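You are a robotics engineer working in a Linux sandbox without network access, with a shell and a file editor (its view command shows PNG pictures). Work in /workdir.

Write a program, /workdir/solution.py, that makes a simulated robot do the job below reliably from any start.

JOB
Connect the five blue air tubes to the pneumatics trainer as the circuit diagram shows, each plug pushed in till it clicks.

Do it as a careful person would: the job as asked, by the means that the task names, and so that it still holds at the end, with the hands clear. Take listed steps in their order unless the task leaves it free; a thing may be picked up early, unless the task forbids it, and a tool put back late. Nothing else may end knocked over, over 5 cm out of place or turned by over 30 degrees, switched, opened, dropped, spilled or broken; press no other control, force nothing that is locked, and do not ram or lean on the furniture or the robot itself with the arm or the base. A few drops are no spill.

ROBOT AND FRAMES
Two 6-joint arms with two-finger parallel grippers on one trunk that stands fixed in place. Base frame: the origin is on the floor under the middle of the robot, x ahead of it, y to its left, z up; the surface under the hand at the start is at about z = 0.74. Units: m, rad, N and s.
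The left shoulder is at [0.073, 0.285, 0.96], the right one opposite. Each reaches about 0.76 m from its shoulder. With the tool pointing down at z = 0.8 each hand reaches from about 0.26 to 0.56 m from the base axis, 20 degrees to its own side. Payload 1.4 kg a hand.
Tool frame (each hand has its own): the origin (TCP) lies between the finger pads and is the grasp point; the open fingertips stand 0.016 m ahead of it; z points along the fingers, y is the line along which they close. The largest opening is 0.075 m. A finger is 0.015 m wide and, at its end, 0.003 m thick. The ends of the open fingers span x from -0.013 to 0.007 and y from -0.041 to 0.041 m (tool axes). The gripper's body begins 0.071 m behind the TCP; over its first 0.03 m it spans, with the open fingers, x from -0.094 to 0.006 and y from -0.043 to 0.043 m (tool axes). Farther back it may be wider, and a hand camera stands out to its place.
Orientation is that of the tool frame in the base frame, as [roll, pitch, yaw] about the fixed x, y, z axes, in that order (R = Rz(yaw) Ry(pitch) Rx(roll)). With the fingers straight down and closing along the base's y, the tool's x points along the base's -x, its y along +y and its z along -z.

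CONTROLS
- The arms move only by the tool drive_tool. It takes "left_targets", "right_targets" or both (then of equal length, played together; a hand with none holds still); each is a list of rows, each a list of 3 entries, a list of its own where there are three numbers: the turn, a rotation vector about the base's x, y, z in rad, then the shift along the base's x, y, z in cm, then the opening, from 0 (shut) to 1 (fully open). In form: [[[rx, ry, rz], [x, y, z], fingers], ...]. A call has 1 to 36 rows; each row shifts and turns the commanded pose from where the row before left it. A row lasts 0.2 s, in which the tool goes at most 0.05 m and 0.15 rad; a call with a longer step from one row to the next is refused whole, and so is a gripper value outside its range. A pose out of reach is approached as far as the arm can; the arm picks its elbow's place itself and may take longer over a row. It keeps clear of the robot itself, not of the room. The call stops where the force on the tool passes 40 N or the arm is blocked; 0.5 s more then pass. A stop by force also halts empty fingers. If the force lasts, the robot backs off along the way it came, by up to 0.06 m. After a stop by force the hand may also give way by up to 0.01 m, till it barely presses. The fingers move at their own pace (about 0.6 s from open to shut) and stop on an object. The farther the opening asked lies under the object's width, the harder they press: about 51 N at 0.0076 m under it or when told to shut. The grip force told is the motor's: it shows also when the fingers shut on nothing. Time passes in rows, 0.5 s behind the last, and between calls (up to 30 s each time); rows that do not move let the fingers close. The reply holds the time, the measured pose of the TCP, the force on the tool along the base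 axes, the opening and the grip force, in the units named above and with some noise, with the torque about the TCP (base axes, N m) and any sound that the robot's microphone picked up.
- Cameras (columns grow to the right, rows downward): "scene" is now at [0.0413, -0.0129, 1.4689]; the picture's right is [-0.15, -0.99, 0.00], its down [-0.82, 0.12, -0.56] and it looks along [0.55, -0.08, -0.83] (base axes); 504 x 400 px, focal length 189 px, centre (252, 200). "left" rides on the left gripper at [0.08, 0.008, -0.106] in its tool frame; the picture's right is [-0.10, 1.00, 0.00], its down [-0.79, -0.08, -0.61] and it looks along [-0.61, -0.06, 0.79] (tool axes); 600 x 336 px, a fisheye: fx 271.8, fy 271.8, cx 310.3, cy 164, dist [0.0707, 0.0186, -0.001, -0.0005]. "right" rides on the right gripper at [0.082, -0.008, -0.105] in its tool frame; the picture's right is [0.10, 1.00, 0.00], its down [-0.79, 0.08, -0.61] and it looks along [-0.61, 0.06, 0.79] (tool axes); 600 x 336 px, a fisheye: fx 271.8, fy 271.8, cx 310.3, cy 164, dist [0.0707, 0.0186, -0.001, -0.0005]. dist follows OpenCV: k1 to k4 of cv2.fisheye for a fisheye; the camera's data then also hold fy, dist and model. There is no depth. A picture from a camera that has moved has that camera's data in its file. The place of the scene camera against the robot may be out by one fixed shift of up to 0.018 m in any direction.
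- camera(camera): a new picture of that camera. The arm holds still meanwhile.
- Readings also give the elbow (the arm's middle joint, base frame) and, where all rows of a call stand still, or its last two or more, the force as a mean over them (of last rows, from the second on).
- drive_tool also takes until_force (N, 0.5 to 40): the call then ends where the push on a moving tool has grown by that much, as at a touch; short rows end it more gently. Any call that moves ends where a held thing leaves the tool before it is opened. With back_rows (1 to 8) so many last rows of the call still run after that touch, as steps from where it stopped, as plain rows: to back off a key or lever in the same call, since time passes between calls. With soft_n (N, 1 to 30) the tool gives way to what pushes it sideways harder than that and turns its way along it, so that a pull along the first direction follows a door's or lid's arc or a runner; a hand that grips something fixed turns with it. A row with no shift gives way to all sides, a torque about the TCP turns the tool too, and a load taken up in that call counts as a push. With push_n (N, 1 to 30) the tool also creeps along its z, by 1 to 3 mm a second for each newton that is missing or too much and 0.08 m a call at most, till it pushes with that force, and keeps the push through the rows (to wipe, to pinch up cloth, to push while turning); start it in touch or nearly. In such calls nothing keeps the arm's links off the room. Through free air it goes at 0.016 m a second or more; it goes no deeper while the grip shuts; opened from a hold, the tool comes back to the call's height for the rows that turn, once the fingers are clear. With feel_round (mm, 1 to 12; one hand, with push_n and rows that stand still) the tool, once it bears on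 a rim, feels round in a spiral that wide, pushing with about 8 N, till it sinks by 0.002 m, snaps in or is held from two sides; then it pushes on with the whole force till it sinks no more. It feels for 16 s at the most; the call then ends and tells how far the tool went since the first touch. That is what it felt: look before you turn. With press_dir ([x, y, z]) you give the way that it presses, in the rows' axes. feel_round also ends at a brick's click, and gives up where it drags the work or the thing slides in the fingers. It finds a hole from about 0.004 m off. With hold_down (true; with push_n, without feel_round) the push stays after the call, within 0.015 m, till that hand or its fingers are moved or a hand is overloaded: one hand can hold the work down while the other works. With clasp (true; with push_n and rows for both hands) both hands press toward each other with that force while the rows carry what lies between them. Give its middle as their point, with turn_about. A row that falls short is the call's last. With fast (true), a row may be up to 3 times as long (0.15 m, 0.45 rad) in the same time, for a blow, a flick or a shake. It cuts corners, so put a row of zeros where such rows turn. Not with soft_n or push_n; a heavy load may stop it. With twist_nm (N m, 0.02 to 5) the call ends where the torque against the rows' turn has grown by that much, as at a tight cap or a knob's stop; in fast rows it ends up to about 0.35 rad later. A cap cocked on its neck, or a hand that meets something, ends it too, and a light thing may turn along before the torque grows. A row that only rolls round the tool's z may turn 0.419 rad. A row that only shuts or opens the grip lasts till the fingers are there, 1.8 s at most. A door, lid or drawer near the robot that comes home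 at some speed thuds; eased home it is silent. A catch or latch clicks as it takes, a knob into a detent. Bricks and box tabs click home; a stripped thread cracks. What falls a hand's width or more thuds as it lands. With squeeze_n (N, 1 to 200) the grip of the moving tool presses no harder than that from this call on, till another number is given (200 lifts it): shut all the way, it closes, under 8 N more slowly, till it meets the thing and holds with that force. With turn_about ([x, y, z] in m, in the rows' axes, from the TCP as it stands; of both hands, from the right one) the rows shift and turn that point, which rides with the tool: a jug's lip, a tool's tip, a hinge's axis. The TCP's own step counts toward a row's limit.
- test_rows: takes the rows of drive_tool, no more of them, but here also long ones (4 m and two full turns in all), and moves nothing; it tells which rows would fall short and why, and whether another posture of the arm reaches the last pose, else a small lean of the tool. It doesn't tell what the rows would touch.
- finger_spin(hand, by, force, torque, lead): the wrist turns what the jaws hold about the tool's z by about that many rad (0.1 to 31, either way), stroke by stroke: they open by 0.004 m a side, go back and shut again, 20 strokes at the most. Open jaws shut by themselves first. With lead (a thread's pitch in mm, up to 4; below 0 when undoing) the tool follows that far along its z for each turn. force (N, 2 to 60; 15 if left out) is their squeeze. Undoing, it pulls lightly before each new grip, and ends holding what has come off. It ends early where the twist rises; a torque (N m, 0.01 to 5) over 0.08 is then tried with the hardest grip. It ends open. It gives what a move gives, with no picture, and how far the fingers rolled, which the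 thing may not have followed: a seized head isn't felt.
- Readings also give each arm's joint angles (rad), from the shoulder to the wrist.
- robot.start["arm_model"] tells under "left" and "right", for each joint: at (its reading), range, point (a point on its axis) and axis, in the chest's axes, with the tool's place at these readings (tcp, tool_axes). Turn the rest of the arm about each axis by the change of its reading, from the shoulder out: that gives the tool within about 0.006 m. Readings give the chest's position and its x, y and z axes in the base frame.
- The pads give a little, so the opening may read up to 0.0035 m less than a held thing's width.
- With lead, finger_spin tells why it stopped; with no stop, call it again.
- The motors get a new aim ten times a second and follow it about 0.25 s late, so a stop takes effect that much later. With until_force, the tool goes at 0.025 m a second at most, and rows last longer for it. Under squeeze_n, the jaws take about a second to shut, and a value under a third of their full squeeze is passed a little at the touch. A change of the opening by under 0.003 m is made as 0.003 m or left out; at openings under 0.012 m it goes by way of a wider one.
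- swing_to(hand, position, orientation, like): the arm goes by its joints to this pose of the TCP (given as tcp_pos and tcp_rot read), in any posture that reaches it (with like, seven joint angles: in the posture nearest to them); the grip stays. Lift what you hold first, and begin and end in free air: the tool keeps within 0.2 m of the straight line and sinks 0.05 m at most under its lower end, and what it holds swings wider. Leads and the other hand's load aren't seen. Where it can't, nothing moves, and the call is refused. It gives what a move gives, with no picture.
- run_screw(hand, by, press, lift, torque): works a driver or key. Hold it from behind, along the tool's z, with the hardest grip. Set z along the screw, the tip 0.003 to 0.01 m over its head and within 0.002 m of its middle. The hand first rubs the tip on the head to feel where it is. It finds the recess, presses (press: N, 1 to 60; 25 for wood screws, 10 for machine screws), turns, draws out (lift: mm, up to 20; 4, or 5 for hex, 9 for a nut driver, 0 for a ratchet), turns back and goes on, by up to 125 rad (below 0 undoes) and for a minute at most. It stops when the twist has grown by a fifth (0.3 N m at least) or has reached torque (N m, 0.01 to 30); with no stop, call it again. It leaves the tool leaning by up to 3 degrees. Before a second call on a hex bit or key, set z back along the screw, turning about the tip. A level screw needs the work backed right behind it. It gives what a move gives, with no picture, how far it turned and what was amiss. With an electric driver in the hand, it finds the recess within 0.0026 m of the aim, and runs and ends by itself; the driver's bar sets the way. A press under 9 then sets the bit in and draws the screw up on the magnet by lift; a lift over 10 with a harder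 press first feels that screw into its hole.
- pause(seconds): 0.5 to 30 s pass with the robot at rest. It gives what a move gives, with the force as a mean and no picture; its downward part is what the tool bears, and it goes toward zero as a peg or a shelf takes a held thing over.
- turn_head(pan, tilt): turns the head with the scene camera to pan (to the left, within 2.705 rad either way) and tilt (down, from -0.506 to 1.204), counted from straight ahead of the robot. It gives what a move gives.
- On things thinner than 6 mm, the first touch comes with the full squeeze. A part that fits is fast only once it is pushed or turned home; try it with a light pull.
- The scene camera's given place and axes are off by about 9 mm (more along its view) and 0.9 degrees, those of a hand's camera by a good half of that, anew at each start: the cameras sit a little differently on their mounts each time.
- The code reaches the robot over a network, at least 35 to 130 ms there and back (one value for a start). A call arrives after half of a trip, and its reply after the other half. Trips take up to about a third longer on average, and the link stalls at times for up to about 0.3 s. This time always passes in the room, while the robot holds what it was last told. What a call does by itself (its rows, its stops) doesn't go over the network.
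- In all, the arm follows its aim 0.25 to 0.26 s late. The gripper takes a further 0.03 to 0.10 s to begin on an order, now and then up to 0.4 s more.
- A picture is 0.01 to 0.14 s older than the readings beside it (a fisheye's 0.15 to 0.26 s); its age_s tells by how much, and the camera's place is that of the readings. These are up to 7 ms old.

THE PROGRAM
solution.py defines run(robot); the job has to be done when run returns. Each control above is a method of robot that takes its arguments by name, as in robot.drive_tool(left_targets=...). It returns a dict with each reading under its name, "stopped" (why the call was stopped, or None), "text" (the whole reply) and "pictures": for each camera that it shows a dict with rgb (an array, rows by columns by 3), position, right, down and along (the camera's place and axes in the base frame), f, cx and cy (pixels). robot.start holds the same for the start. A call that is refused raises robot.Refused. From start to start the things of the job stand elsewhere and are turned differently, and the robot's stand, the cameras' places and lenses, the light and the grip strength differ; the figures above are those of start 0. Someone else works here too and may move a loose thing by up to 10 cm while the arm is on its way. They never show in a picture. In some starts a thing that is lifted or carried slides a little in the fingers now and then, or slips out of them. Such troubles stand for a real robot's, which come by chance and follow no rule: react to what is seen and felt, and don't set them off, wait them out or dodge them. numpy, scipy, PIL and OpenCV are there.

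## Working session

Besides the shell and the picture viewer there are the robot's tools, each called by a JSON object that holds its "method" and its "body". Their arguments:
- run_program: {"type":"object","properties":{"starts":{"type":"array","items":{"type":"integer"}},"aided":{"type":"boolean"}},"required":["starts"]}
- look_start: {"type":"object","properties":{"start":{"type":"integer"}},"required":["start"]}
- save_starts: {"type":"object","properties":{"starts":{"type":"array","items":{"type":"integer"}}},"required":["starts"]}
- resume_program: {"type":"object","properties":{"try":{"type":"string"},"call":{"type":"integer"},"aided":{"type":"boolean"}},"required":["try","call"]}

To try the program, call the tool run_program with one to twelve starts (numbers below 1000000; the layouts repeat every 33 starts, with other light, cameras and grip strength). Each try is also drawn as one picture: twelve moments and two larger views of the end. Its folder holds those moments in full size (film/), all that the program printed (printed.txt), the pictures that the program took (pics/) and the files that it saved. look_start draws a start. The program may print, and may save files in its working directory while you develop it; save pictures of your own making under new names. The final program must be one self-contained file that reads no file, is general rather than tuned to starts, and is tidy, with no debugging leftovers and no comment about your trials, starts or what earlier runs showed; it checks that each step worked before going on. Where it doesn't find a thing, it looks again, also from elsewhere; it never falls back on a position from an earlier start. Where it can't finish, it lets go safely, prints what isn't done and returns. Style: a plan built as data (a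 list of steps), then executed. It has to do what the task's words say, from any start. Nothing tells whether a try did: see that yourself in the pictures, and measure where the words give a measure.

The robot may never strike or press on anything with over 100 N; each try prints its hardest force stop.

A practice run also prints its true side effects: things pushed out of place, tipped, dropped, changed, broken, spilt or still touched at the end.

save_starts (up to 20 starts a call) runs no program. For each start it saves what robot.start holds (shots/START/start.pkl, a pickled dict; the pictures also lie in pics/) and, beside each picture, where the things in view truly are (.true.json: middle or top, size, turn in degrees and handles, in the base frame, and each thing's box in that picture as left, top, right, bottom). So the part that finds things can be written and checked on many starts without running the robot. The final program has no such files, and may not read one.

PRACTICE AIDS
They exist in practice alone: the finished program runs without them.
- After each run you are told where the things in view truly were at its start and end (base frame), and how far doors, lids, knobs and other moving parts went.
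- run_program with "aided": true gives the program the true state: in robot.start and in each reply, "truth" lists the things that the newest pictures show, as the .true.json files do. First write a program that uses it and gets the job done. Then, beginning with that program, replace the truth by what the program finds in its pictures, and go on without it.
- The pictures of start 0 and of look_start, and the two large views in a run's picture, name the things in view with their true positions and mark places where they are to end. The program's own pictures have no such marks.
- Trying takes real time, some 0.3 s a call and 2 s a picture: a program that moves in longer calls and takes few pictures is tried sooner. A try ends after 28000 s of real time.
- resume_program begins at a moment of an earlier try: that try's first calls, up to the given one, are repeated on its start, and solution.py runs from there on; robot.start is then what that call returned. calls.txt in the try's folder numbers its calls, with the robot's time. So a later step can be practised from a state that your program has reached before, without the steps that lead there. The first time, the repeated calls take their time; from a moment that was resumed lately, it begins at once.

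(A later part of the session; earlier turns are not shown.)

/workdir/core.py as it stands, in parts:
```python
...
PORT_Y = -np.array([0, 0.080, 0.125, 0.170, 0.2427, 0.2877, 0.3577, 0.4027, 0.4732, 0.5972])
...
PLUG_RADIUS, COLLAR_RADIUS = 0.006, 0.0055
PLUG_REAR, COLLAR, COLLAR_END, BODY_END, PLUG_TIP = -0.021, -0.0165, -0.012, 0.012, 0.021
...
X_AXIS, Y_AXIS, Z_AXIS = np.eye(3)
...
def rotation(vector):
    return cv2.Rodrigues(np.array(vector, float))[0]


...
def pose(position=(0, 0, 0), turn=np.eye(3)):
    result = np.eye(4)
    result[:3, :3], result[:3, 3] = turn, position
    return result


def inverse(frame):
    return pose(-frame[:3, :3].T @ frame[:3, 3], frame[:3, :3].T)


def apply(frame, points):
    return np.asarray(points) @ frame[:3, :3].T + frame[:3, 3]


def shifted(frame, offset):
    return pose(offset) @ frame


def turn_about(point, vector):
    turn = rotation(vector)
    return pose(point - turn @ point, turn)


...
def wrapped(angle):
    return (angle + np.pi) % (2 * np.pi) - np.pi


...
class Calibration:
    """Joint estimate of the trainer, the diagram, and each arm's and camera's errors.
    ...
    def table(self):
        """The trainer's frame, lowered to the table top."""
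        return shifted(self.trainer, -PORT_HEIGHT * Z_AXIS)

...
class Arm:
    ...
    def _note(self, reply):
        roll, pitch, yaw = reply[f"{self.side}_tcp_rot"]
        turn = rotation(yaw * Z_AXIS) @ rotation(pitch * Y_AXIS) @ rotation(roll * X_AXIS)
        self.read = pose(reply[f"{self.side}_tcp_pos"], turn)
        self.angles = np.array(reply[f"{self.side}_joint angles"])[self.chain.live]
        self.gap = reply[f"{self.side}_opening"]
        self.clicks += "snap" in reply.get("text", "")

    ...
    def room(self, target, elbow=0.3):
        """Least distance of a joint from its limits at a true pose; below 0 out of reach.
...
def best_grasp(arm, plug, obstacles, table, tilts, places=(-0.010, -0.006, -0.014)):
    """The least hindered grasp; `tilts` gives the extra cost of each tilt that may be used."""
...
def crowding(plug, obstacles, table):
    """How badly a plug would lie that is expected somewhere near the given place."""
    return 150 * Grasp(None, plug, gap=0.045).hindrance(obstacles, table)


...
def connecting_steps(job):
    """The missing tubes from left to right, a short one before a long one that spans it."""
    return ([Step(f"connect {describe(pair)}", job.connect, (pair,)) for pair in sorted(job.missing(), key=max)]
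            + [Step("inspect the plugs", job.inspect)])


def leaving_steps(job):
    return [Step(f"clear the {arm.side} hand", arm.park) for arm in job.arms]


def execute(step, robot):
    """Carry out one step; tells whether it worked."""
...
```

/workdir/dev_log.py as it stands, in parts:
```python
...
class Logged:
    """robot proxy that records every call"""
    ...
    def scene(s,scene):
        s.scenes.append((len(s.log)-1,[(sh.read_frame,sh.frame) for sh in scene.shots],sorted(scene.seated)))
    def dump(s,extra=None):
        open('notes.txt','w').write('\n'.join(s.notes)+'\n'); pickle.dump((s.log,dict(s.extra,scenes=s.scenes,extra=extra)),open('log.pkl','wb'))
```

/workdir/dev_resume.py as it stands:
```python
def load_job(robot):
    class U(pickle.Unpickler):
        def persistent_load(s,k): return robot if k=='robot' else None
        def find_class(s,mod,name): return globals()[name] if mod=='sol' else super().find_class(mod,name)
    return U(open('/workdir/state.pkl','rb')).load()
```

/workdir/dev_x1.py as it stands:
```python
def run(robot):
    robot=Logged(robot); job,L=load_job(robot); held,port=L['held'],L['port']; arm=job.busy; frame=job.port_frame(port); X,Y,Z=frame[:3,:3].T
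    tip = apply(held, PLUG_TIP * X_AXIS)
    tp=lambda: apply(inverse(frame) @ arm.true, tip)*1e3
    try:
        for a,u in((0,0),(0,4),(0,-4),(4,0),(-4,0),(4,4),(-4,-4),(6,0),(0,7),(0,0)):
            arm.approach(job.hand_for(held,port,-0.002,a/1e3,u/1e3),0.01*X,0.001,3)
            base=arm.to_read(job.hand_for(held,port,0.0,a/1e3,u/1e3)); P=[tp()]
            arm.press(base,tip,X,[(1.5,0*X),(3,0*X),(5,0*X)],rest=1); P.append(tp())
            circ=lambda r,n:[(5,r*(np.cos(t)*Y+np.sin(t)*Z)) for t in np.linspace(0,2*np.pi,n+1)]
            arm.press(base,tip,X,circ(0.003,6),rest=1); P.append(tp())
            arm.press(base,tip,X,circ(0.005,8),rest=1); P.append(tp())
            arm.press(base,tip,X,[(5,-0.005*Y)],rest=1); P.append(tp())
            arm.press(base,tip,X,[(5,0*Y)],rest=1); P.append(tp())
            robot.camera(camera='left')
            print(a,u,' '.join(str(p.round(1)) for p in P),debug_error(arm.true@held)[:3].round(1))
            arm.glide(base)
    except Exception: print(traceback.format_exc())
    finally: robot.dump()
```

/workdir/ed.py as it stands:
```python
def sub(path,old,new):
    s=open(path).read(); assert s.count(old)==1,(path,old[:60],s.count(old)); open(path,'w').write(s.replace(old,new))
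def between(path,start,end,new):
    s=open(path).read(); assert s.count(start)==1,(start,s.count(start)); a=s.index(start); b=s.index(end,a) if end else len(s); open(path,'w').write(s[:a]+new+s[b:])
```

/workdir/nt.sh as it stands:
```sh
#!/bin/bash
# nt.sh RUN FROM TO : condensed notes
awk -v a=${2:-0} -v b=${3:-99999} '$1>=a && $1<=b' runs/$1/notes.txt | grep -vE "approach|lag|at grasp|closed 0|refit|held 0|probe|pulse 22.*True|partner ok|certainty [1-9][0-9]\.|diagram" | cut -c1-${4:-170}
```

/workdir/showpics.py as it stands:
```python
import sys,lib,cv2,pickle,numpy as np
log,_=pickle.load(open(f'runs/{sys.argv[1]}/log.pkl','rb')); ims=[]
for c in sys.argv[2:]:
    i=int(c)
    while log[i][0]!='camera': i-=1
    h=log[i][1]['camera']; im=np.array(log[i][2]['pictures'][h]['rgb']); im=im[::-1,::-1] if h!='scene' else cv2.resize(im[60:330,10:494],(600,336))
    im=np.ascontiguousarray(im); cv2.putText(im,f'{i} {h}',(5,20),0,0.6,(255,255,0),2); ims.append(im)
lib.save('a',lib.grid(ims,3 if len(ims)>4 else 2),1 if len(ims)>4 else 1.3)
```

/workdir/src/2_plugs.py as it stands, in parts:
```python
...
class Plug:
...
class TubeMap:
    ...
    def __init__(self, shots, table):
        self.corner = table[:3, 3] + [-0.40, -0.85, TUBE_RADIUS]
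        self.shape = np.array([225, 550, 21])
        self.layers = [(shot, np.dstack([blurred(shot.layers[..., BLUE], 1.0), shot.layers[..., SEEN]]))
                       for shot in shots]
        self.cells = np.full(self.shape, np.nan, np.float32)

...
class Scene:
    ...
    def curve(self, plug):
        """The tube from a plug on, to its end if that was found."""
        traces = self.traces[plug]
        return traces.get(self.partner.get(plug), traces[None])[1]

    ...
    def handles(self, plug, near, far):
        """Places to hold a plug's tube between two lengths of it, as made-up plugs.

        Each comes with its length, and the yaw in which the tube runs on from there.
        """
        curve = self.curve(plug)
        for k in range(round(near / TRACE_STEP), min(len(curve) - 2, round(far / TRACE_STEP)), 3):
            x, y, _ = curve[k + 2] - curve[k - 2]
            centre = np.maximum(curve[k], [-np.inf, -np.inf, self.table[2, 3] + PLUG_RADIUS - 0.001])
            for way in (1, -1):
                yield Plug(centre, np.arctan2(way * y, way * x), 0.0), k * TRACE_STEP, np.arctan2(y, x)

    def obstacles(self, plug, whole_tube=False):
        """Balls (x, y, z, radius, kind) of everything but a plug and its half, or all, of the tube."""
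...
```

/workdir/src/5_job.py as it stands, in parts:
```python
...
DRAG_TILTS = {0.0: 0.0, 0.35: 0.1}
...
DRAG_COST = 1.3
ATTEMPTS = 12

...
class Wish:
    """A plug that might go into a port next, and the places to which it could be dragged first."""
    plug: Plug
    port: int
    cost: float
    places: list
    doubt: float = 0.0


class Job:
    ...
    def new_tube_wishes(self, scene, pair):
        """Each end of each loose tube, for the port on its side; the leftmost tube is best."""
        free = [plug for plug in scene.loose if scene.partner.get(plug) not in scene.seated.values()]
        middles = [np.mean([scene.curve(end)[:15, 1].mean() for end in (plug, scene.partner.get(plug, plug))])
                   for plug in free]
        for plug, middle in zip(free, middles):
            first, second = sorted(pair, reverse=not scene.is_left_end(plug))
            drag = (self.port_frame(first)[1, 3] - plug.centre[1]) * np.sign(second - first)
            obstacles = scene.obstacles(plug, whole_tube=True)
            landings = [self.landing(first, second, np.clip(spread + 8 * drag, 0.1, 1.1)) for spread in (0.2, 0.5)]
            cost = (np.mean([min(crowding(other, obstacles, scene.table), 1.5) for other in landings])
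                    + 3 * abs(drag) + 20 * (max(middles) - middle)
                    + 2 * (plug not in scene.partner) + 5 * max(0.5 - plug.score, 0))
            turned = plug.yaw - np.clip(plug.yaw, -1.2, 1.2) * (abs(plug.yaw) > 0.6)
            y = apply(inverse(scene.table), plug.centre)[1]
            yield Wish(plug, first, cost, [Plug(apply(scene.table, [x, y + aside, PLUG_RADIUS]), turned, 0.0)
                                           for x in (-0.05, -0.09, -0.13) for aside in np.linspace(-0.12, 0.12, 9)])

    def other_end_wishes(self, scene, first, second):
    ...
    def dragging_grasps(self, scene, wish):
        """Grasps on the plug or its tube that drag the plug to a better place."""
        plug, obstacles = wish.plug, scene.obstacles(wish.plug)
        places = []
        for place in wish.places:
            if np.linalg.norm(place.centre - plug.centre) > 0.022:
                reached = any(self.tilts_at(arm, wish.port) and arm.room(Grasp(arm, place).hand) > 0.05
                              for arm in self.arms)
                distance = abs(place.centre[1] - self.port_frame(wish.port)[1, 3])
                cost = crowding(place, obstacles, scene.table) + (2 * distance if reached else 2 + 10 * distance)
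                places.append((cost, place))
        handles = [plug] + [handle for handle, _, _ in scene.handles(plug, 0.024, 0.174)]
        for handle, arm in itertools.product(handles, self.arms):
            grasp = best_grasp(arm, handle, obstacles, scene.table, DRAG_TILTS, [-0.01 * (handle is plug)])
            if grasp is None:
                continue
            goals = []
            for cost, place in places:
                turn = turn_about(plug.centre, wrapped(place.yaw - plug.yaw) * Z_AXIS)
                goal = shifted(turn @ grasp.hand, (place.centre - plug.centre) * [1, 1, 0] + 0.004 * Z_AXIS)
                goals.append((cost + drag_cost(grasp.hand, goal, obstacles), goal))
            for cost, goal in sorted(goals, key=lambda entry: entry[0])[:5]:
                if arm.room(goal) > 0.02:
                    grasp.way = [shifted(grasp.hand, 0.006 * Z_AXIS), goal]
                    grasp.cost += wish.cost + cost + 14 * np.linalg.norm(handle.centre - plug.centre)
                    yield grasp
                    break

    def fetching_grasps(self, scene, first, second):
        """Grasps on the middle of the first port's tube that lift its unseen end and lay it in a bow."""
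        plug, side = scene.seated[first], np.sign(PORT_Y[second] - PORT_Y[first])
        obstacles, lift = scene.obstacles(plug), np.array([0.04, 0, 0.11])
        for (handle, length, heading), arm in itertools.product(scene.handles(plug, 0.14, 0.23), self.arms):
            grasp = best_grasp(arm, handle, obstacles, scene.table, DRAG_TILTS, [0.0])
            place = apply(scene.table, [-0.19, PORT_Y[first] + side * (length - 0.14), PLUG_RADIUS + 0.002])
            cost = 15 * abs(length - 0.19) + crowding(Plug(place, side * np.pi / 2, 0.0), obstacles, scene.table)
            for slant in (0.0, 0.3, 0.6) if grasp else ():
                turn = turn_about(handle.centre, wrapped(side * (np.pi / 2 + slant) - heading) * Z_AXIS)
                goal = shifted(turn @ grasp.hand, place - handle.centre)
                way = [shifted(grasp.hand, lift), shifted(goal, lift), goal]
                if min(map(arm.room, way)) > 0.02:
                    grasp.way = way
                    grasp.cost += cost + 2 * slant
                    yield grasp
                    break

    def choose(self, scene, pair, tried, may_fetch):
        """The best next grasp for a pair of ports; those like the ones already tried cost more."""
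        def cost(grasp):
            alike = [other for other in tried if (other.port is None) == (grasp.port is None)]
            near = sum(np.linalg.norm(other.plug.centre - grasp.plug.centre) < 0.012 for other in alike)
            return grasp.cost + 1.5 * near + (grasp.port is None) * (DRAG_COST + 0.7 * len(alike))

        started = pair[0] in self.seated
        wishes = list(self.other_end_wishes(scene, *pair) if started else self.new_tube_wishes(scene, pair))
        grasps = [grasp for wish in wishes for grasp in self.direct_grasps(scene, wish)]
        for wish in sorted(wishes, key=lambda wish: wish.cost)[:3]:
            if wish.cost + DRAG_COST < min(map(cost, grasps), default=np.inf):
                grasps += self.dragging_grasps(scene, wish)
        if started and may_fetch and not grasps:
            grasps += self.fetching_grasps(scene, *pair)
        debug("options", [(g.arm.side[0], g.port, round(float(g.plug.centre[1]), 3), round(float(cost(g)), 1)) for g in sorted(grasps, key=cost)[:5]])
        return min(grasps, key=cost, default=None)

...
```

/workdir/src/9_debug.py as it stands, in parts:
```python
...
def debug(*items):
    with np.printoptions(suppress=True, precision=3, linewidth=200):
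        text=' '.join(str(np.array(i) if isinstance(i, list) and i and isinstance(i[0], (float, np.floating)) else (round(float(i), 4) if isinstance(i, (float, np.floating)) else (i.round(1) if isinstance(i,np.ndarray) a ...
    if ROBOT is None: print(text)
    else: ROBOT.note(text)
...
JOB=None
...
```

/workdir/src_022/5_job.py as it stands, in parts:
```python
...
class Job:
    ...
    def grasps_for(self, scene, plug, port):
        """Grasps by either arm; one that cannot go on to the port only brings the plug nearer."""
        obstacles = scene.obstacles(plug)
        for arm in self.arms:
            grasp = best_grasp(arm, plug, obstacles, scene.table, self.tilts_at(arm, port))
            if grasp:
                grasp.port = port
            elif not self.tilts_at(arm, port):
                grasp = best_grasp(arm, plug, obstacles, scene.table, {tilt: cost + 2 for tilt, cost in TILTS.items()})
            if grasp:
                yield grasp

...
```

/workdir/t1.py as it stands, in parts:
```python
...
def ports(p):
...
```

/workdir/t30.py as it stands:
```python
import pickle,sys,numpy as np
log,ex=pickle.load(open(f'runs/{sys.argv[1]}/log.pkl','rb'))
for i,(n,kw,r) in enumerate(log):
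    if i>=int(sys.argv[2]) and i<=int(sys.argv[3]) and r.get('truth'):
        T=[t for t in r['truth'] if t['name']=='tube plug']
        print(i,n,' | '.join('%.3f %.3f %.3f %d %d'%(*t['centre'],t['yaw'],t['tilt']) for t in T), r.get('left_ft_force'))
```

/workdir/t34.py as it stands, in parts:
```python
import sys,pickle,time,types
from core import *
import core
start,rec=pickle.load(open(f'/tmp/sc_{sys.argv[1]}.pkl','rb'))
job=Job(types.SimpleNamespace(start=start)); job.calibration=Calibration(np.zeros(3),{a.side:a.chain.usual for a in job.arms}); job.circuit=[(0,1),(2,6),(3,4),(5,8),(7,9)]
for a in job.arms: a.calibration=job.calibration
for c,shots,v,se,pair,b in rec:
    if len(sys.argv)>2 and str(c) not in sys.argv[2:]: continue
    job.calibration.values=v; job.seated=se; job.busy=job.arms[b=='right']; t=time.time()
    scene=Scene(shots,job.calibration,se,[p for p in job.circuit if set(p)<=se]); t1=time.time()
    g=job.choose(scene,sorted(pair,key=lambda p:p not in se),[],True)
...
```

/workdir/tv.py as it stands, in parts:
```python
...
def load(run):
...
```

```bash
cd /workdir; export OMP_NUM_THREADS=1 OPENBLAS_NUM_THREADS=1; python3 - <<'E'
from ed import *
p='src/5_job.py'
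sub(p,"        obstacles, lift = scene.obstacles(plug), np.array([0.04, 0, 0.11])\n","        obstacles = scene.obstacles(plug)\n")
sub(p,'''            cost = 15 * abs''','''            top = apply(plug.frame, PLUG_REAR * X_AXIS + length * np.array([-0.7, 0.15 * side, 0.37]))
            cost = 15 * abs''')
between(p,'''                goal = shifted(turn @ grasp.hand, place - handle.centre)
                way''','''                if min(map(arm.room''','''                way = [shifted(hand, point - handle.centre) for hand, point in
                       ((grasp.hand, top), (turn @ grasp.hand, top), (turn @ grasp.hand, place))]
''')
sub('src/2_plugs.py',"centre = np.maximum(curve[k], [-np.inf, -np.inf, self.table[2, 3] + PLUG_RADIUS - 0.001])","centre = np.r_[curve[k, :2], max(curve[k, 2] - 0.004, self.table[2, 3] + PLUG_RADIUS - 0.001)]")
open('dev_x1.py','w').write('''
def run(robot):
    global JOB
    robot=Logged(robot); job,loc=load_job(robot); JOB=job; job.tilts={}
    for s in job.calibration.sightings:
        if not hasattr(s,'camera'): s.camera=s.shot; s.slack=Calibration.USUAL_SLACK
    for a in job.arms: a._note(robot.start) if 'left_tcp_pos' in robot.start else None
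    try:
        for step in connecting_steps(job)[:N_STEPS]+leaving_steps(job): execute(step,robot)
        robot.camera(camera='scene')
    except Exception: debug(traceback.format_exc()); print(traceback.format_exc()[-200:])
    finally: print('calls',len(robot.log),job.seated); robot.dump(JOB.calibration.values)
N_STEPS=2
''')
E
./build.sh dev_log.py dev_resume.py dev_x1.py; sed -n '450,462p' runs/023_start19/calls.txt | cut -c1-100; time python3 mkstate.py 023_start19 458
```

```text
450 630.5 s drive_tool
451 631.9 s drive_tool
452 633.6 s drive_tool
453 633.9 s camera
454 635.8 s drive_tool
455 636.1 s camera
456 638.2 s drive_tool
457 638.4 s camera
458 640.4 s drive_tool
459 640.8 s camera
460 645.1 s drive_tool
461 645.4 s camera
462 647.3 s drive_tool
seated 9 calls 459
1463556 {0, 1, 2, 3, 4, 5, 6, 8, 9}
real	0m48.981s
user	0m49.408s
sys	0m1.148s
```

{"method": "resume_program", "body": {"try": "023_start19", "call": 458, "aided": true}}

```text
start 19: the program ran to its end; ended at 1114 s after 341 calls; force stops 0; side effects: none; picture: runs/024_start19/film.png
truly, at the start (base frame, m): blue air tube middle [0.266, 0.042, 0.747]; tube plug middle [0.338, 0.129, 0.746], turned -59.0 degrees; tube plug middle [0.366, 0.077, 0.747], turned -47.0 degrees; blue air tube middle [0.286, -0.011, 0.745]; tube plug middle [0.413, -0.014, 0.746], turned -112.0 degrees; tube plug middle [0.33, -0.127, 0.747], turned -136.0 degrees; blue air tube middle [0.349, -0.113, 0.744]; tube plug middle [0.445, -0.048, 0.746], turned -77.0 degrees; tube plug middle [0.463, -0.142, 0.746], turned -83.0 degrees; blue air tube middle [0.264, -0.245, 0.748]; tube plug middle [0.307, -0.148, 0.751], turned -46.0 degrees; tube plug middle [0.354, -0.178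, 0.746], turned -34.0 degrees; blue air tube middle [0.252, -0.231, 0.745]; tube plug middle [0.351, -0.286, 0.747], turned -141.0 degrees; tube plug middle [0.285, -0.341, 0.746], turned -142.0 degrees; circuit diagram middle [0.652, -0.113, 0.873], turned -92.0 degrees
truly, at the end (base frame, m): blue air tube middle [0.374, 0.164, 0.766]; tube plug middle [0.479, 0.205, 0.784], turned -90.0 degrees; tube plug middle [0.479, 0.125, 0.785], turned -89.0 degrees; blue air tube middle [0.375, 0.002, 0.766]; tube plug middle [0.479, 0.035, 0.785], turned -91.0 degrees; tube plug middle [0.479, -0.037, 0.785], turned -91.0 degrees; blue air tube middle [0.388, -0.038, 0.77]; tube plug middle [0.479, 0.079, 0.785], turned -88.0 degrees; tube plug middle [0.479, -0.152, 0.785], turned -92.0 degrees; blue air tube middle [0.31, -0.362, 0.782]; tube plug middle [0.162, -0.323, 0.705], turned -79.0 degrees; tube plug middle [0.477, -0.392, 0.786], turned -85.0 degrees; blue air tube middle [0.381, -0.174, 0.769]; tube plug middle [0.479, -0.083, 0.785], turned -88.0 degrees; tube plug middle [0.479, -0.268, 0.785], turned -91.0 degrees
Could not connect green OUT to cylinder B: no plug could be brought in
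calls 342 {0, 1, 2, 3, 4, 5, 6, 8, 9}
```

```bash
cd /workdir; ./nt.sh 024_start19 0 9999 150 | grep -v -E "options|PARTNER|certainty" | head -30; python3 t30.py 024_start19 0 100 | cut -c1-400 | awk -F'|' '{print substr($1,1,10) $7 $8}' | uniq -f2 | head -20;  python3 showpics.py 024_start19 12 18 48 54 76 78
```

```text
3 resync [  8.6  -2.9   2.1  -2.4 -24.5 -14. ]
9 no grasp
17 GRASP [9, 7] right None [-0.223 -0.599  0.046] -0.0019 0.0 0.0 0.03 0.03 (3, array([ 0.03,  0.05, -0.04,  0.  , -0.  , -1.57]))
23 closed on tube 0.0053
48 GRASP [9, 7] right None [-0.216 -0.563  0.057] -0.4819 0.0 0.0 0.03 0.03 (3, array([ 0.03,  0.02, -0.05,  0.  ,  0.  , -1.09]))
54 closed on tube 0.0053
77 GRASP [9, 7] right None [-0.202 -0.576  0.058] -0.5016 0.0 0.0 0.03 0.24 (3, array([ 0.01,  0.01, -0.05,  0.  , -0.  , -1.07]))
83 closed on tube 0.0053
106 GRASP [9, 7] right None [-0.2   -0.606  0.055] -0.5218 0.0 0.0 0.03 0.24 (3, array([ 0.01,  0.04, -0.05,  0.  ,  0.  , -1.05]))
112 closed on tube 0.0053
135 GRASP [9, 7] right None [-0.183 -0.595  0.06 ] -0.6871 0.0 0.0 0.03 0.51 (3, array([-0.01,  0.01, -0.05, -0.  , -0.  , -0.88]))
141 closed on tube 0.0056
152 TROUBLE the tube is caught
164 GRASP [9, 7] right None [-0.197 -0.563  0.06 ] -0.922 0.0 0.0 0.03 0.03 (3, array([ 0.01,  0.02, -0.05,  0.  ,  0.  , -0.65]))
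170 closed on tube 0.0053
192 GRASP [9, 7] right None [-0.184 -0.568  0.058] -1.137 0.0 0.0 0.03 0.24 (3, array([-0.01,  0.  , -0.05, -0.  , -0.  , -0.43]))
198 closed on tube 0.0049
218 GRASP [9, 7] right None [-0.207 -0.548  0.056] -0.7162 0.0 0.0 0.03 0.3 (3, array([ 0.02,  0.02, -0.05, -0.  , -0.  , -0.85]))
224 closed on tube 0.0053
247 GRASP [9, 7] right None [-0.19  -0.548  0.06 ] -1.037 0.0 0.0 0.03 0.03 (3, array([ 0.  ,  0.  , -0.05,  0.  , -0.  , -0.53]))
253 closed on tube 0.0053
274 GRASP [9, 7] right None [-0.168 -0.604  0.053] -0.5089 0.0 0.0 0.03 0.78 (3, array([-0.02,  0.  , -0.05,  0.  ,  0.  , -1.06]))
280 closed on tube 0.0053
290 TROUBLE the tube is caught
302 GRASP [9, 7] right None [-0.161 -0.546  0.059] -1.182 0.0 0.0 0.03 0.03 (3, array([-0.03,  0.  , -0.05,  0.  ,  0.  , -0.39]))
308 closed on tube 0.0053
0 start 0. 0.153 -0.401 0.645 -4 24  0.479 -0.392 0.785 94 90 
1 drive_to 0.153 -0.401 0.645 -4 24  0.479 -0.392 0.785 94 90 
2 camera 0 0.153 -0.401 0.645 -4 24  0.479 -0.392 0.785 94 90 
3 drive_to 0.153 -0.401 0.645 -4 24  0.479 -0.392 0.785 94 90 
5 camera 0 0.153 -0.401 0.645 -4 24  0.479 -0.392 0.785 94 90 
6 drive_to 0.153 -0.401 0.645 -4 24  0.479 -0.392 0.785 94 90 
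7 camera 0 0.153 -0.401 0.645 -4 24  0.479 -0.392 0.785 94 90 
8 drive_to 0.153 -0.401 0.645 -4 24  0.479 -0.392 0.785 94 90 
9 camera 0 0.153 -0.401 0.645 -4 24  0.479 -0.392 0.785 94 90 
10 drive_t 0.153 -0.401 0.645 -4 24  0.479 -0.392 0.785 94 90 
11 camera  0.153 -0.401 0.645 -4 24  0.479 -0.392 0.785 94 90 
12 drive_t 0.153 -0.401 0.645 -4 24  0.479 -0.392 0.785 94 90 
13 camera  0.153 -0.401 0.645 -4 24  0.479 -0.392 0.785 94 90 
14 drive_t 0.153 -0.401 0.645 -4 24  0.479 -0.392 0.785 94 90 
15 camera  0.153 -0.401 0.645 -4 24  0.479 -0.392 0.785 94 90 
16 drive_t 0.153 -0.401 0.645 -4 24  0.479 -0.392 0.785 94 90 
17 camera  0.153 -0.401 0.645 -4 24  0.479 -0.392 0.785 94 90 
18 drive_t 0.153 -0.401 0.645 -4 24  0.479 -0.392 0.785 94 90 
19 camera  0.153 -0.401 0.645 -4 24  0.479 -0.392 0.785 94 90 
20 drive_t 0.153 -0.401 0.645 -4 24  0.479 -0.392 0.785 94 90 
```

View /workdir/v/a.png

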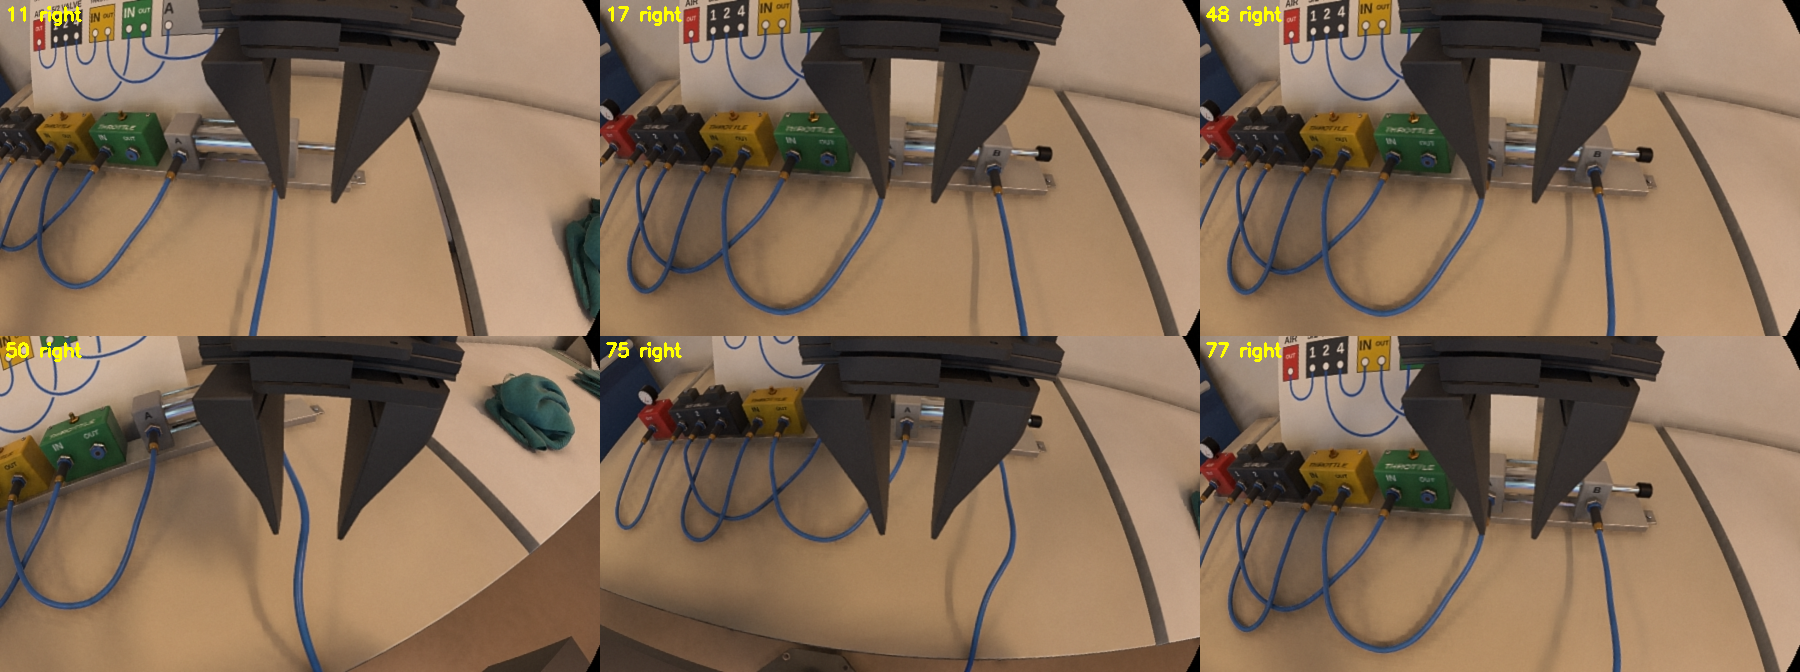

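```bash
cd /workdir; export OMP_NUM_THREADS=1 OPENBLAS_NUM_THREADS=1; python3 - <<'E'
from ed import *
p='src/5_job.py'
between(p,'    def fetching_grasps(','    def choose(','''    def fetching_grasps(self, scene, first, second):
        """Grasps far out on the first port's tube that lift its unseen end and lay it before the ports."""
        plug, side = scene.seated[first], np.sign(PORT_Y[second] - PORT_Y[first])
        obstacles = scene.obstacles(plug)
        for (handle, length, heading), arm in itertools.product(scene.handles(plug, 0.15, 0.28), self.arms):
            grasp = best_grasp(arm, handle, obstacles, scene.table, DRAG_TILTS, [0.0])
            place = apply(scene.table, [-0.13, PORT_Y[first] + side * (length - 0.13), PLUG_RADIUS + 0.004])
            top = place + [0.02, 0, 0.08]
            cost = 25 * abs(length - 0.25) + crowding(Plug(place, side * np.pi / 2, 0.0), obstacles, scene.table)
            for limit in (1.6, 1.2, 0.8) if grasp else ():
                angle = np.clip(wrapped(side * 0.8 - heading), -limit, limit)
                turned = turn_about(handle.centre, angle * Z_AXIS) @ grasp.hand
                way = [shifted(grasp.hand, 0.02 * Z_AXIS), shifted(turned, top - handle.centre),
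                       shifted(turned, place - handle.centre)]
                if min(map(arm.room, way)) > 0.02:
                    grasp.way = way
                    grasp.cost += cost - limit
                    yield grasp
                    break

''')
sub('src/5_job.py','ATTEMPTS = 12','ATTEMPTS = 12')
sub('dev_x1.py','N_STEPS=2','N_STEPS=1; ATTEMPTS=5')
E
./build.sh dev_log.py dev_resume.py dev_x1.py; python3 t34.py 023_start19 459; python3 t34.py 023_start3 180
```

```text
certainty 0.0
options [('r', None, -0.397, -0.1), ('r', None, -0.396, -0.0), ('r', None, -0.395, 0.4), ('r', None, -0.393, 0.8), ('r', None, -0.393, 1.3)]
459 GRASP (7, 9) right None [-0.278 -0.602  0.012] 0.0779 0.0 0.03 (3, array([ 0.15,  0.13, -0.  ,  0.  ,  0.  , -1.6 ])) t 2.8817 0.441
certainty 0.0
options [('l', None, 0.098, -0.0), ('r', None, 0.098, -0.0), ('r', None, 0.081, -0.0), ('r', None, 0.081, -0.0), ('l', None, 0.116, 0.4)]
180 GRASP (3, 4) left None [-0.211 -0.207  0.005] -1.2803 0.0 0.03 (3, array([ 0.08, -0.07,  0.01, -0.  ,  0.  ,  0.48])) t 3.1488 0.7332
```

{"method": "resume_program", "body": {"try": "023_start19", "call": 458, "aided": true}}

```text
start 19: the program ran to its end; ended at 733 s after 66 calls; force stops 0; side effects: none; picture: runs/025_start19/film.png
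truly, at the start (base frame, m): blue air tube middle [0.266, 0.042, 0.747]; tube plug middle [0.338, 0.129, 0.746], turned -59.0 degrees; tube plug middle [0.366, 0.077, 0.747], turned -47.0 degrees; blue air tube middle [0.286, -0.011, 0.745]; tube plug middle [0.413, -0.014, 0.746], turned -112.0 degrees; tube plug middle [0.33, -0.127, 0.747], turned -136.0 degrees; blue air tube middle [0.349, -0.113, 0.744]; tube plug middle [0.445, -0.048, 0.746], turned -77.0 degrees; tube plug middle [0.463, -0.142, 0.746], turned -83.0 degrees; blue air tube middle [0.264, -0.245, 0.748]; tube plug middle [0.307, -0.148, 0.751], turned -46.0 degrees; tube plug middle [0.354, -0.178, 0.746], turned -34.0 degrees; blue air tube middle [0.252, -0.231, 0.745]; tube plug middle [0.351, -0.286, 0.747], turned -141.0 degrees; tube plug middle [0.285, -0.341, 0.746], turned -142.0 degrees; circuit diagram middle [0.652, -0.113, 0.873], turned -92.0 degrees
truly, at the end (base frame, m): blue air tube middle [0.374, 0.164, 0.766]; tube plug middle [0.479, 0.205, 0.784], turned -90.0 degrees; tube plug middle [0.479, 0.125, 0.785], turned -89.0 degrees; blue air tube middle [0.375, 0.001, 0.766]; tube plug middle [0.479, 0.035, 0.785], turned -91.0 degrees; tube plug middle [0.479, -0.037, 0.785], turned -91.0 degrees; blue air tube middle [0.388, -0.038, 0.77]; tube plug middle [0.479, 0.079, 0.785], turned -88.0 degrees; tube plug middle [0.479, -0.152, 0.785], turned -92.0 degrees; blue air tube middle [0.313, -0.34, 0.792]; tube plug middle [0.17, -0.257, 0.717], turned -48.0 degrees; tube plug middle [0.479, -0.392, 0.785], turned 92.0 degrees; blue air tube middle [0.381, -0.174, 0.769]; tube plug middle [0.479, -0.083, 0.785], turned -88.0 degrees; tube plug middle [0.479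, -0.268, 0.785], turned -91.0 degrees
Could not connect green OUT to cylinder B: no plug could be brought in
calls 67 {0, 1, 2, 3, 4, 5, 6, 8, 9}
```

```bash
cd /workdir; ./nt.sh 025_start19 0 9999 150 | grep -v -E "options|certainty" | head -30; ls runs/025_start19/film;  python3 showpics.py 025_start19 20 42 44 46 52 54 60 62 66
```

```text
8 PARTNER NOT FOUND [ 0.153 -0.401  0.645]
8 no grasp
16 PARTNER NOT FOUND [ 0.153 -0.401  0.645]
16 GRASP [9, 7] right None [-0.28  -0.602  0.014] 0.1347 0.0 0.0 0.03 -1.4 (3, array([ 0.15,  0.13, -0.  , -0.  ,  0.  , -1.6 ]))
24 closed on tube 0.0053
47 PARTNER NOT FOUND [ 0.17  -0.257  0.717]
47 no grasp
55 PARTNER NOT FOUND [ 0.17  -0.257  0.717]
55 no grasp
63 PARTNER NOT FOUND [ 0.17  -0.257  0.717]
63 no grasp
00_638s.png
01_638s.png
02_673s.png
03_673s.png
04_673s.png
05_709s.png
06_709s.png
07_733s.png
08_733s.png
09_733s.png
10_733s.png
11_733s.png
```

View /workdir/runs/025_start19/film.png

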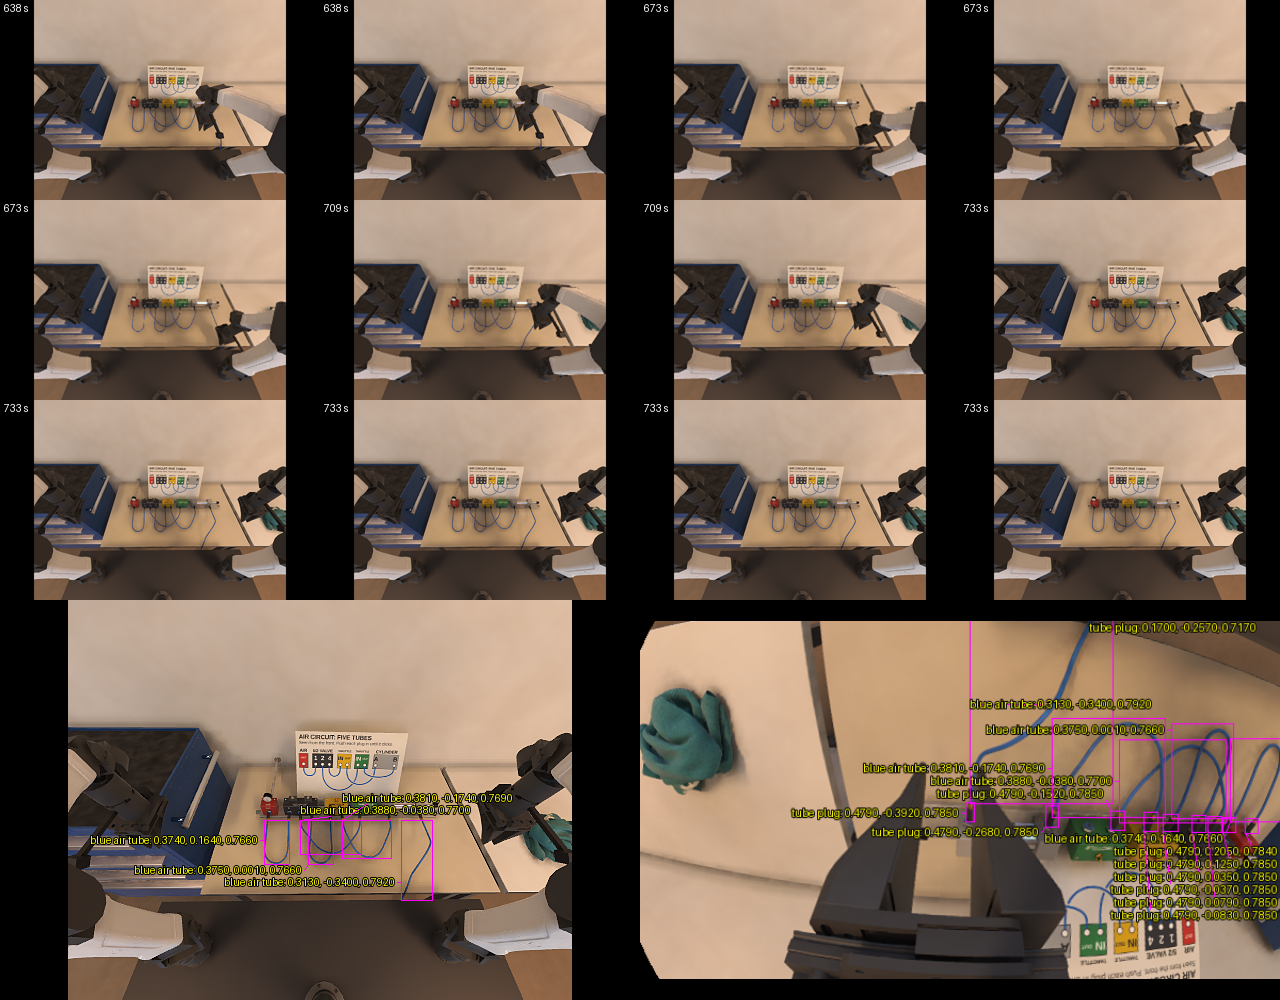

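```bash
cd /workdir; export OMP_NUM_THREADS=1 OPENBLAS_NUM_THREADS=1; python3 - <<'E'
from ed import *
p='src/5_job.py'
sub(p,'''    """A plug that might go into a port next, and the places to which it could be dragged first."""
''','''    """A plug that might go into a port next, and the places to which it could be dragged first.

    A tube that hangs off the table is hoisted on the way there.
    """
''')
sub(p,"    doubt: float = 0.0\n","    doubt: float = 0.0\n    hoist: bool = False\n")
sub(p,'''            yield Wish(plug, first, cost, [Plug(apply(scene.table, [x, y + aside, PLUG_RADIUS]), turned, 0.0)
                                           for x in (-0.05, -0.09, -0.13) for aside in np.linspace(-0.12, 0.12, 9)])
''','''            hangs = plug not in scene.partner and apply(inverse(scene.table), scene.curve(plug)[-1])[0] < -0.26
            places = [Plug(apply(scene.table, [x, y + aside, PLUG_RADIUS]), turned, 0.0)
                      for x in ((-0.05,) if hangs else (-0.05, -0.09, -0.13)) for aside in np.linspace(-0.12, 0.12, 9)]
            yield Wish(plug, first, cost, places, doubt=8.0 * hangs, hoist=hangs)
''')
sub(p,'''                if arm.room(goal) > 0.02:
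                    grasp.way = [shifted(grasp.hand, 0.006 * Z_AXIS), goal]
''','''                top = shifted(goal @ pose(turn=rotation(-0.5 * Y_AXIS)), [0, 0.1 * arm.sign, 0.25])
                way = [top, goal] if wish.hoist else [goal]
                if min(map(arm.room, way)) > 0.02:
                    grasp.way = [shifted(grasp.hand, 0.006 * Z_AXIS)] + way
''')
sub('src/2_plugs.py',"[225, 550, 21]","[225, 550, 34]")
sub('dev_x1.py','N_STEPS=1; ATTEMPTS=5','N_STEPS=1; ATTEMPTS=6')
E
./build.sh dev_log.py dev_resume.py dev_x1.py; python3 t34.py 023_start19 419; sed -n '408,413p' runs/023_start19/calls.txt; python3 mkstate.py 023_start19 412
```

```text
options [('r', None, -0.197, 5.5), ('r', None, -0.198, 5.6), ('r', None, -0.198, 5.9), ('r', None, -0.199, 6.0), ('r', None, -0.2, 6.1)]
419 GRASP (7, 9) right None [-0.183 -0.402  0.005] 0.051 0.35 0.03 (3, array([ 0.09, -0.12,  0.  ,  0.  ,  0.  ,  0.  ])) t 2.2841 1.5507
408 574.5 s drive_tool
409 575.9 s drive_tool
410 577.5 s drive_tool
411 578.5 s drive_tool
412 580.4 s drive_tool
413 580.7 s camera
seated 8 calls 413
1317409 {0, 1, 2, 3, 4, 5, 6, 8}
```

{"method": "resume_program", "body": {"try": "023_start19", "call": 412, "aided": true}}

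```text
start 19: the program ran to its end; ended at 849 s after 229 calls; force stops 0; side effects: none; picture: runs/026_start19/film.png
truly, at the start (base frame, m): blue air tube middle [0.266, 0.042, 0.747]; tube plug middle [0.338, 0.129, 0.746], turned -59.0 degrees; tube plug middle [0.366, 0.077, 0.747], turned -47.0 degrees; blue air tube middle [0.286, -0.011, 0.745]; tube plug middle [0.413, -0.014, 0.746], turned -112.0 degrees; tube plug middle [0.33, -0.127, 0.747], turned -136.0 degrees; blue air tube middle [0.349, -0.113, 0.744]; tube plug middle [0.445, -0.048, 0.746], turned -77.0 degrees; tube plug middle [0.463, -0.142, 0.746], turned -83.0 degrees; blue air tube middle [0.264, -0.245, 0.748]; tube plug middle [0.307, -0.148, 0.751], turned -46.0 degrees; tube plug middle [0.354, -0.178, 0.746], turned -34.0 degrees; blue air tube middle [0.252, -0.231, 0.745]; tube plug middle [0.351, -0.286, 0.747], turned -141.0 degrees; tube plug middle [0.285, -0.341, 0.746], turned -142.0 degrees; circuit diagram middle [0.652, -0.113, 0.873], turned -92.0 degrees
truly, at the end (base frame, m): blue air tube middle [0.374, 0.164, 0.766]; tube plug middle [0.479, 0.205, 0.784], turned -90.0 degrees; tube plug middle [0.479, 0.125, 0.785], turned -89.0 degrees; blue air tube middle [0.375, 0.002, 0.766]; tube plug middle [0.479, 0.035, 0.785], turned -91.0 degrees; tube plug middle [0.479, -0.037, 0.785], turned -91.0 degrees; blue air tube middle [0.388, -0.038, 0.769]; tube plug middle [0.479, 0.079, 0.785], turned -88.0 degrees; tube plug middle [0.479, -0.152, 0.785], turned -92.0 degrees; blue air tube middle [0.21, -0.416, 0.679]; tube plug middle [0.226, -0.413, 0.52], turned 10.0 degrees; tube plug middle [0.34, -0.393, 0.746], turned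 -154.0 degrees; blue air tube middle [0.381, -0.175, 0.769]; tube plug middle [0.479, -0.083, 0.785], turned -88.0 degrees; tube plug middle [0.479, -0.268, 0.785], turned -91.0 degrees
Could not connect green OUT to cylinder B: no plug could be brought in
calls 230 {0, 1, 2, 3, 4, 5, 6, 8}
```

```bash
cd /workdir; ./nt.sh 026_start19 0 9999 150 | grep -v -E "options|certainty" | head -30; cat > t30.py <<'E'
import pickle,sys,numpy as np
log,ex=pickle.load(open(f'runs/{sys.argv[1]}/log.pkl','rb')); last=None
for i,(n,kw,r) in enumerate(log):
    if i>=int(sys.argv[2]) and i<=int(sys.argv[3]) and n=='camera' and r.get('truth'):
        T=[t for t in r['truth'] if t['name']=='tube plug' and abs(t['centre'][2]-0.785)>0.002]
        s=' | '.join('%.3f %.3f %.3f %d %d'%(*t['centre'],t['yaw'],t['tilt']) for t in T)
        if s!=last: print(i,s)
        last=s
E
python3 t30.py 026_start19 0 300|head -20; python3 showpics.py 026_start19 9 45 47 49 85 87
```

```text
1 resync [  8.5  -3.6   1.3  -2.1 -18.4  -7.9]
9 GRASP [7, 9] right None [-0.182 -0.401  0.006] 0.043 0.0 -0.0 0.03 4.0719 (3, array([ 0.09, -0.12,  0.  ,  0.  ,  0.  ,  0.  ]))
15 closed on tube 0.0053
48 GRASP [7, 9] right None [-0.13  -0.527  0.007] 0.1184 0.0 -0.01 0.03 3.7435 (3, array([ 0.08, -0.06,  0.  ,  0.  ,  0.  ,  0.  ]))
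54 closed on tube 0.0109
86 GRASP [7, 9] right None [-0.152 -0.614  0.006] 0.1202 0.0 -0.01 0.03 3.8856 (3, array([ 0.1, -0. ,  0. ,  0. ,  0. ,  0. ]))
92 closed on tube 0.0109
123 GRASP [7, 9] right None [-0.151 -0.641  0.006] 0.088 0.0 -0.01 0.03 3.9743 (3, array([0.1 , 0.03, 0.  , 0.  , 0.  , 0.  ]))
129 closed on tube 0.0109
160 GRASP [7, 9] right None [-0.195 -0.646  0.005] 0.0954 0.0 -0.0 0.03 4.6141 (3, array([0.1 , 0.03, 0.  , 0.  , 0.  , 0.  ]))
166 closed on tube 0.0053
197 GRASP [7, 9] right None [-0.131 -0.617  0.007] 0.1066 0.0 -0.01 0.03 3.8376 (3, array([0.08, 0.03, 0.  , 0.  , 0.  , 0.  ]))
203 closed on tube 0.0109
3 0.235 -0.201 0.523 2 19 | 0.353 -0.194 0.750 102 91
42 0.237 -0.337 0.527 6 19 | 0.360 -0.322 0.746 -127 91
44 0.236 -0.336 0.527 6 18 | 0.360 -0.322 0.746 -122 91
80 0.224 -0.423 0.519 7 19 | 0.338 -0.409 0.746 -149 90
82 0.226 -0.423 0.519 7 20 | 0.338 -0.409 0.746 -144 90
117 0.219 -0.443 0.517 6 18 | 0.338 -0.436 0.746 -98 90
119 0.226 -0.447 0.519 5 20 | 0.338 -0.436 0.746 -157 90
154 0.225 -0.445 0.519 3 19 | 0.339 -0.438 0.746 124 90
156 0.226 -0.445 0.519 3 20 | 0.339 -0.438 0.746 -159 90
191 0.236 -0.429 0.526 8 19 | 0.358 -0.411 0.746 -136 91
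193 0.236 -0.429 0.526 8 19 | 0.358 -0.411 0.746 -137 91
229 0.226 -0.413 0.520 10 19 | 0.340 -0.393 0.746 -171 90
```

View /workdir/v/a.png

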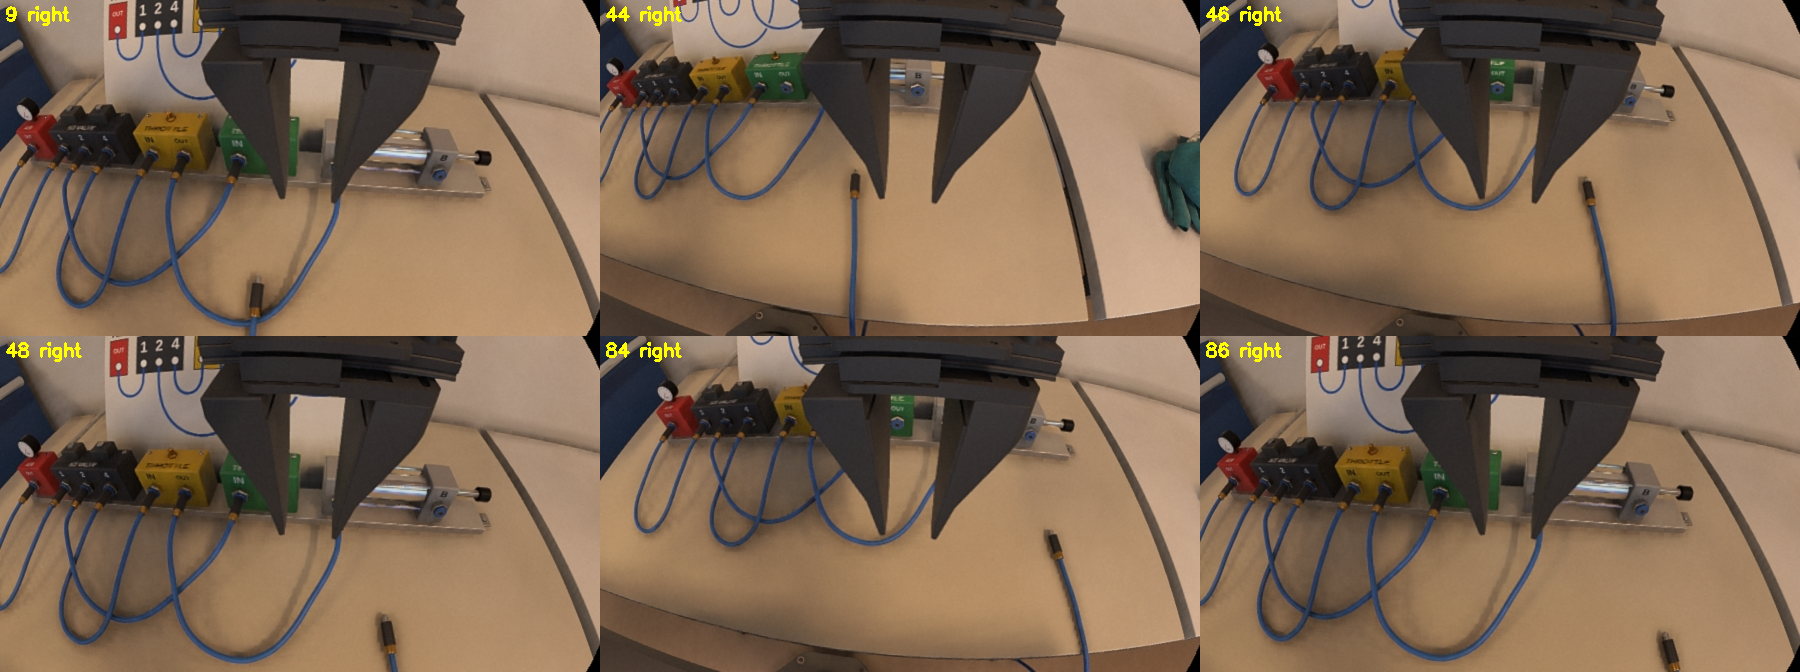

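```bash
cd /workdir; export OMP_NUM_THREADS=1 OPENBLAS_NUM_THREADS=1; python3 - <<'E'
from ed import *
p='src/5_job.py'
sub(p,"rotation(-0.5 * Y_AXIS)), [0, 0.1 * arm.sign, 0.25])","rotation(-0.8 * Y_AXIS)), [0, 0.1 * arm.sign, 0.38])")
sub('dev_x1.py','N_STEPS=1; ATTEMPTS=6','N_STEPS=1; ATTEMPTS=4')
E
./build.sh dev_log.py dev_resume.py dev_x1.py; python3 t34.py 023_start19 419
```

```text
options [('r', None, -0.197, 5.5), ('r', None, -0.198, 5.6), ('r', None, -0.198, 5.9), ('r', None, -0.199, 6.0), ('r', None, -0.2, 6.1)]
419 GRASP (7, 9) right None [-0.183 -0.402  0.005] 0.051 0.35 0.03 (3, array([ 0.09, -0.12,  0.  ,  0.  ,  0.  ,  0.  ])) t 2.5221 1.739
```

{"method": "resume_program", "body": {"try": "023_start19", "call": 412, "aided": true}}

```text
start 19: the program ran to its end; ended at 738 s after 131 calls; force stops 0; side effects: none; picture: runs/027_start19/film.png
truly, at the start (base frame, m): blue air tube middle [0.266, 0.042, 0.747]; tube plug middle [0.338, 0.129, 0.746], turned -59.0 degrees; tube plug middle [0.366, 0.077, 0.747], turned -47.0 degrees; blue air tube middle [0.286, -0.011, 0.745]; tube plug middle [0.413, -0.014, 0.746], turned -112.0 degrees; tube plug middle [0.33, -0.127, 0.747], turned -136.0 degrees; blue air tube middle [0.349, -0.113, 0.744]; tube plug middle [0.445, -0.048, 0.746], turned -77.0 degrees; tube plug middle [0.463, -0.142, 0.746], turned -83.0 degrees; blue air tube middle [0.264, -0.245, 0.748]; tube plug middle [0.307, -0.148, 0.751], turned -46.0 degrees; tube plug middle [0.354, -0.178, 0.746], turned -34.0 degrees; blue air tube middle [0.252, -0.231, 0.745]; tube plug middle [0.351, -0.286, 0.747], turned -141.0 degrees; tube plug middle [0.285, -0.341, 0.746], turned -142.0 degrees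; circuit diagram middle [0.652, -0.113, 0.873], turned -92.0 degrees
truly, at the end (base frame, m): blue air tube middle [0.374, 0.164, 0.766]; tube plug middle [0.479, 0.205, 0.784], turned -90.0 degrees; tube plug middle [0.479, 0.125, 0.785], turned -89.0 degrees; blue air tube middle [0.375, 0.002, 0.766]; tube plug middle [0.479, 0.035, 0.785], turned -91.0 degrees; tube plug middle [0.479, -0.037, 0.785], turned -91.0 degrees; blue air tube middle [0.388, -0.038, 0.77]; tube plug middle [0.479, 0.079, 0.785], turned -88.0 degrees; tube plug middle [0.479, -0.152, 0.785], turned -92.0 degrees; blue air tube middle [0.381, -0.295, 0.771]; tube plug middle [0.478, -0.392, 0.784], turned 89.0 degrees; tube plug middle [0.478, -0.198, 0.784], turned 92.0 degrees; blue air tube middle [0.381, -0.175, 0.769]; tube plug middle [0.479, -0.083, 0.785], turned -88.0 degrees; tube plug middle [0.479, -0.268, 0.785], turned -91.0 degrees
calls 132 {0, 1, 2, 3, 4, 5, 6, 7, 8, 9}
```

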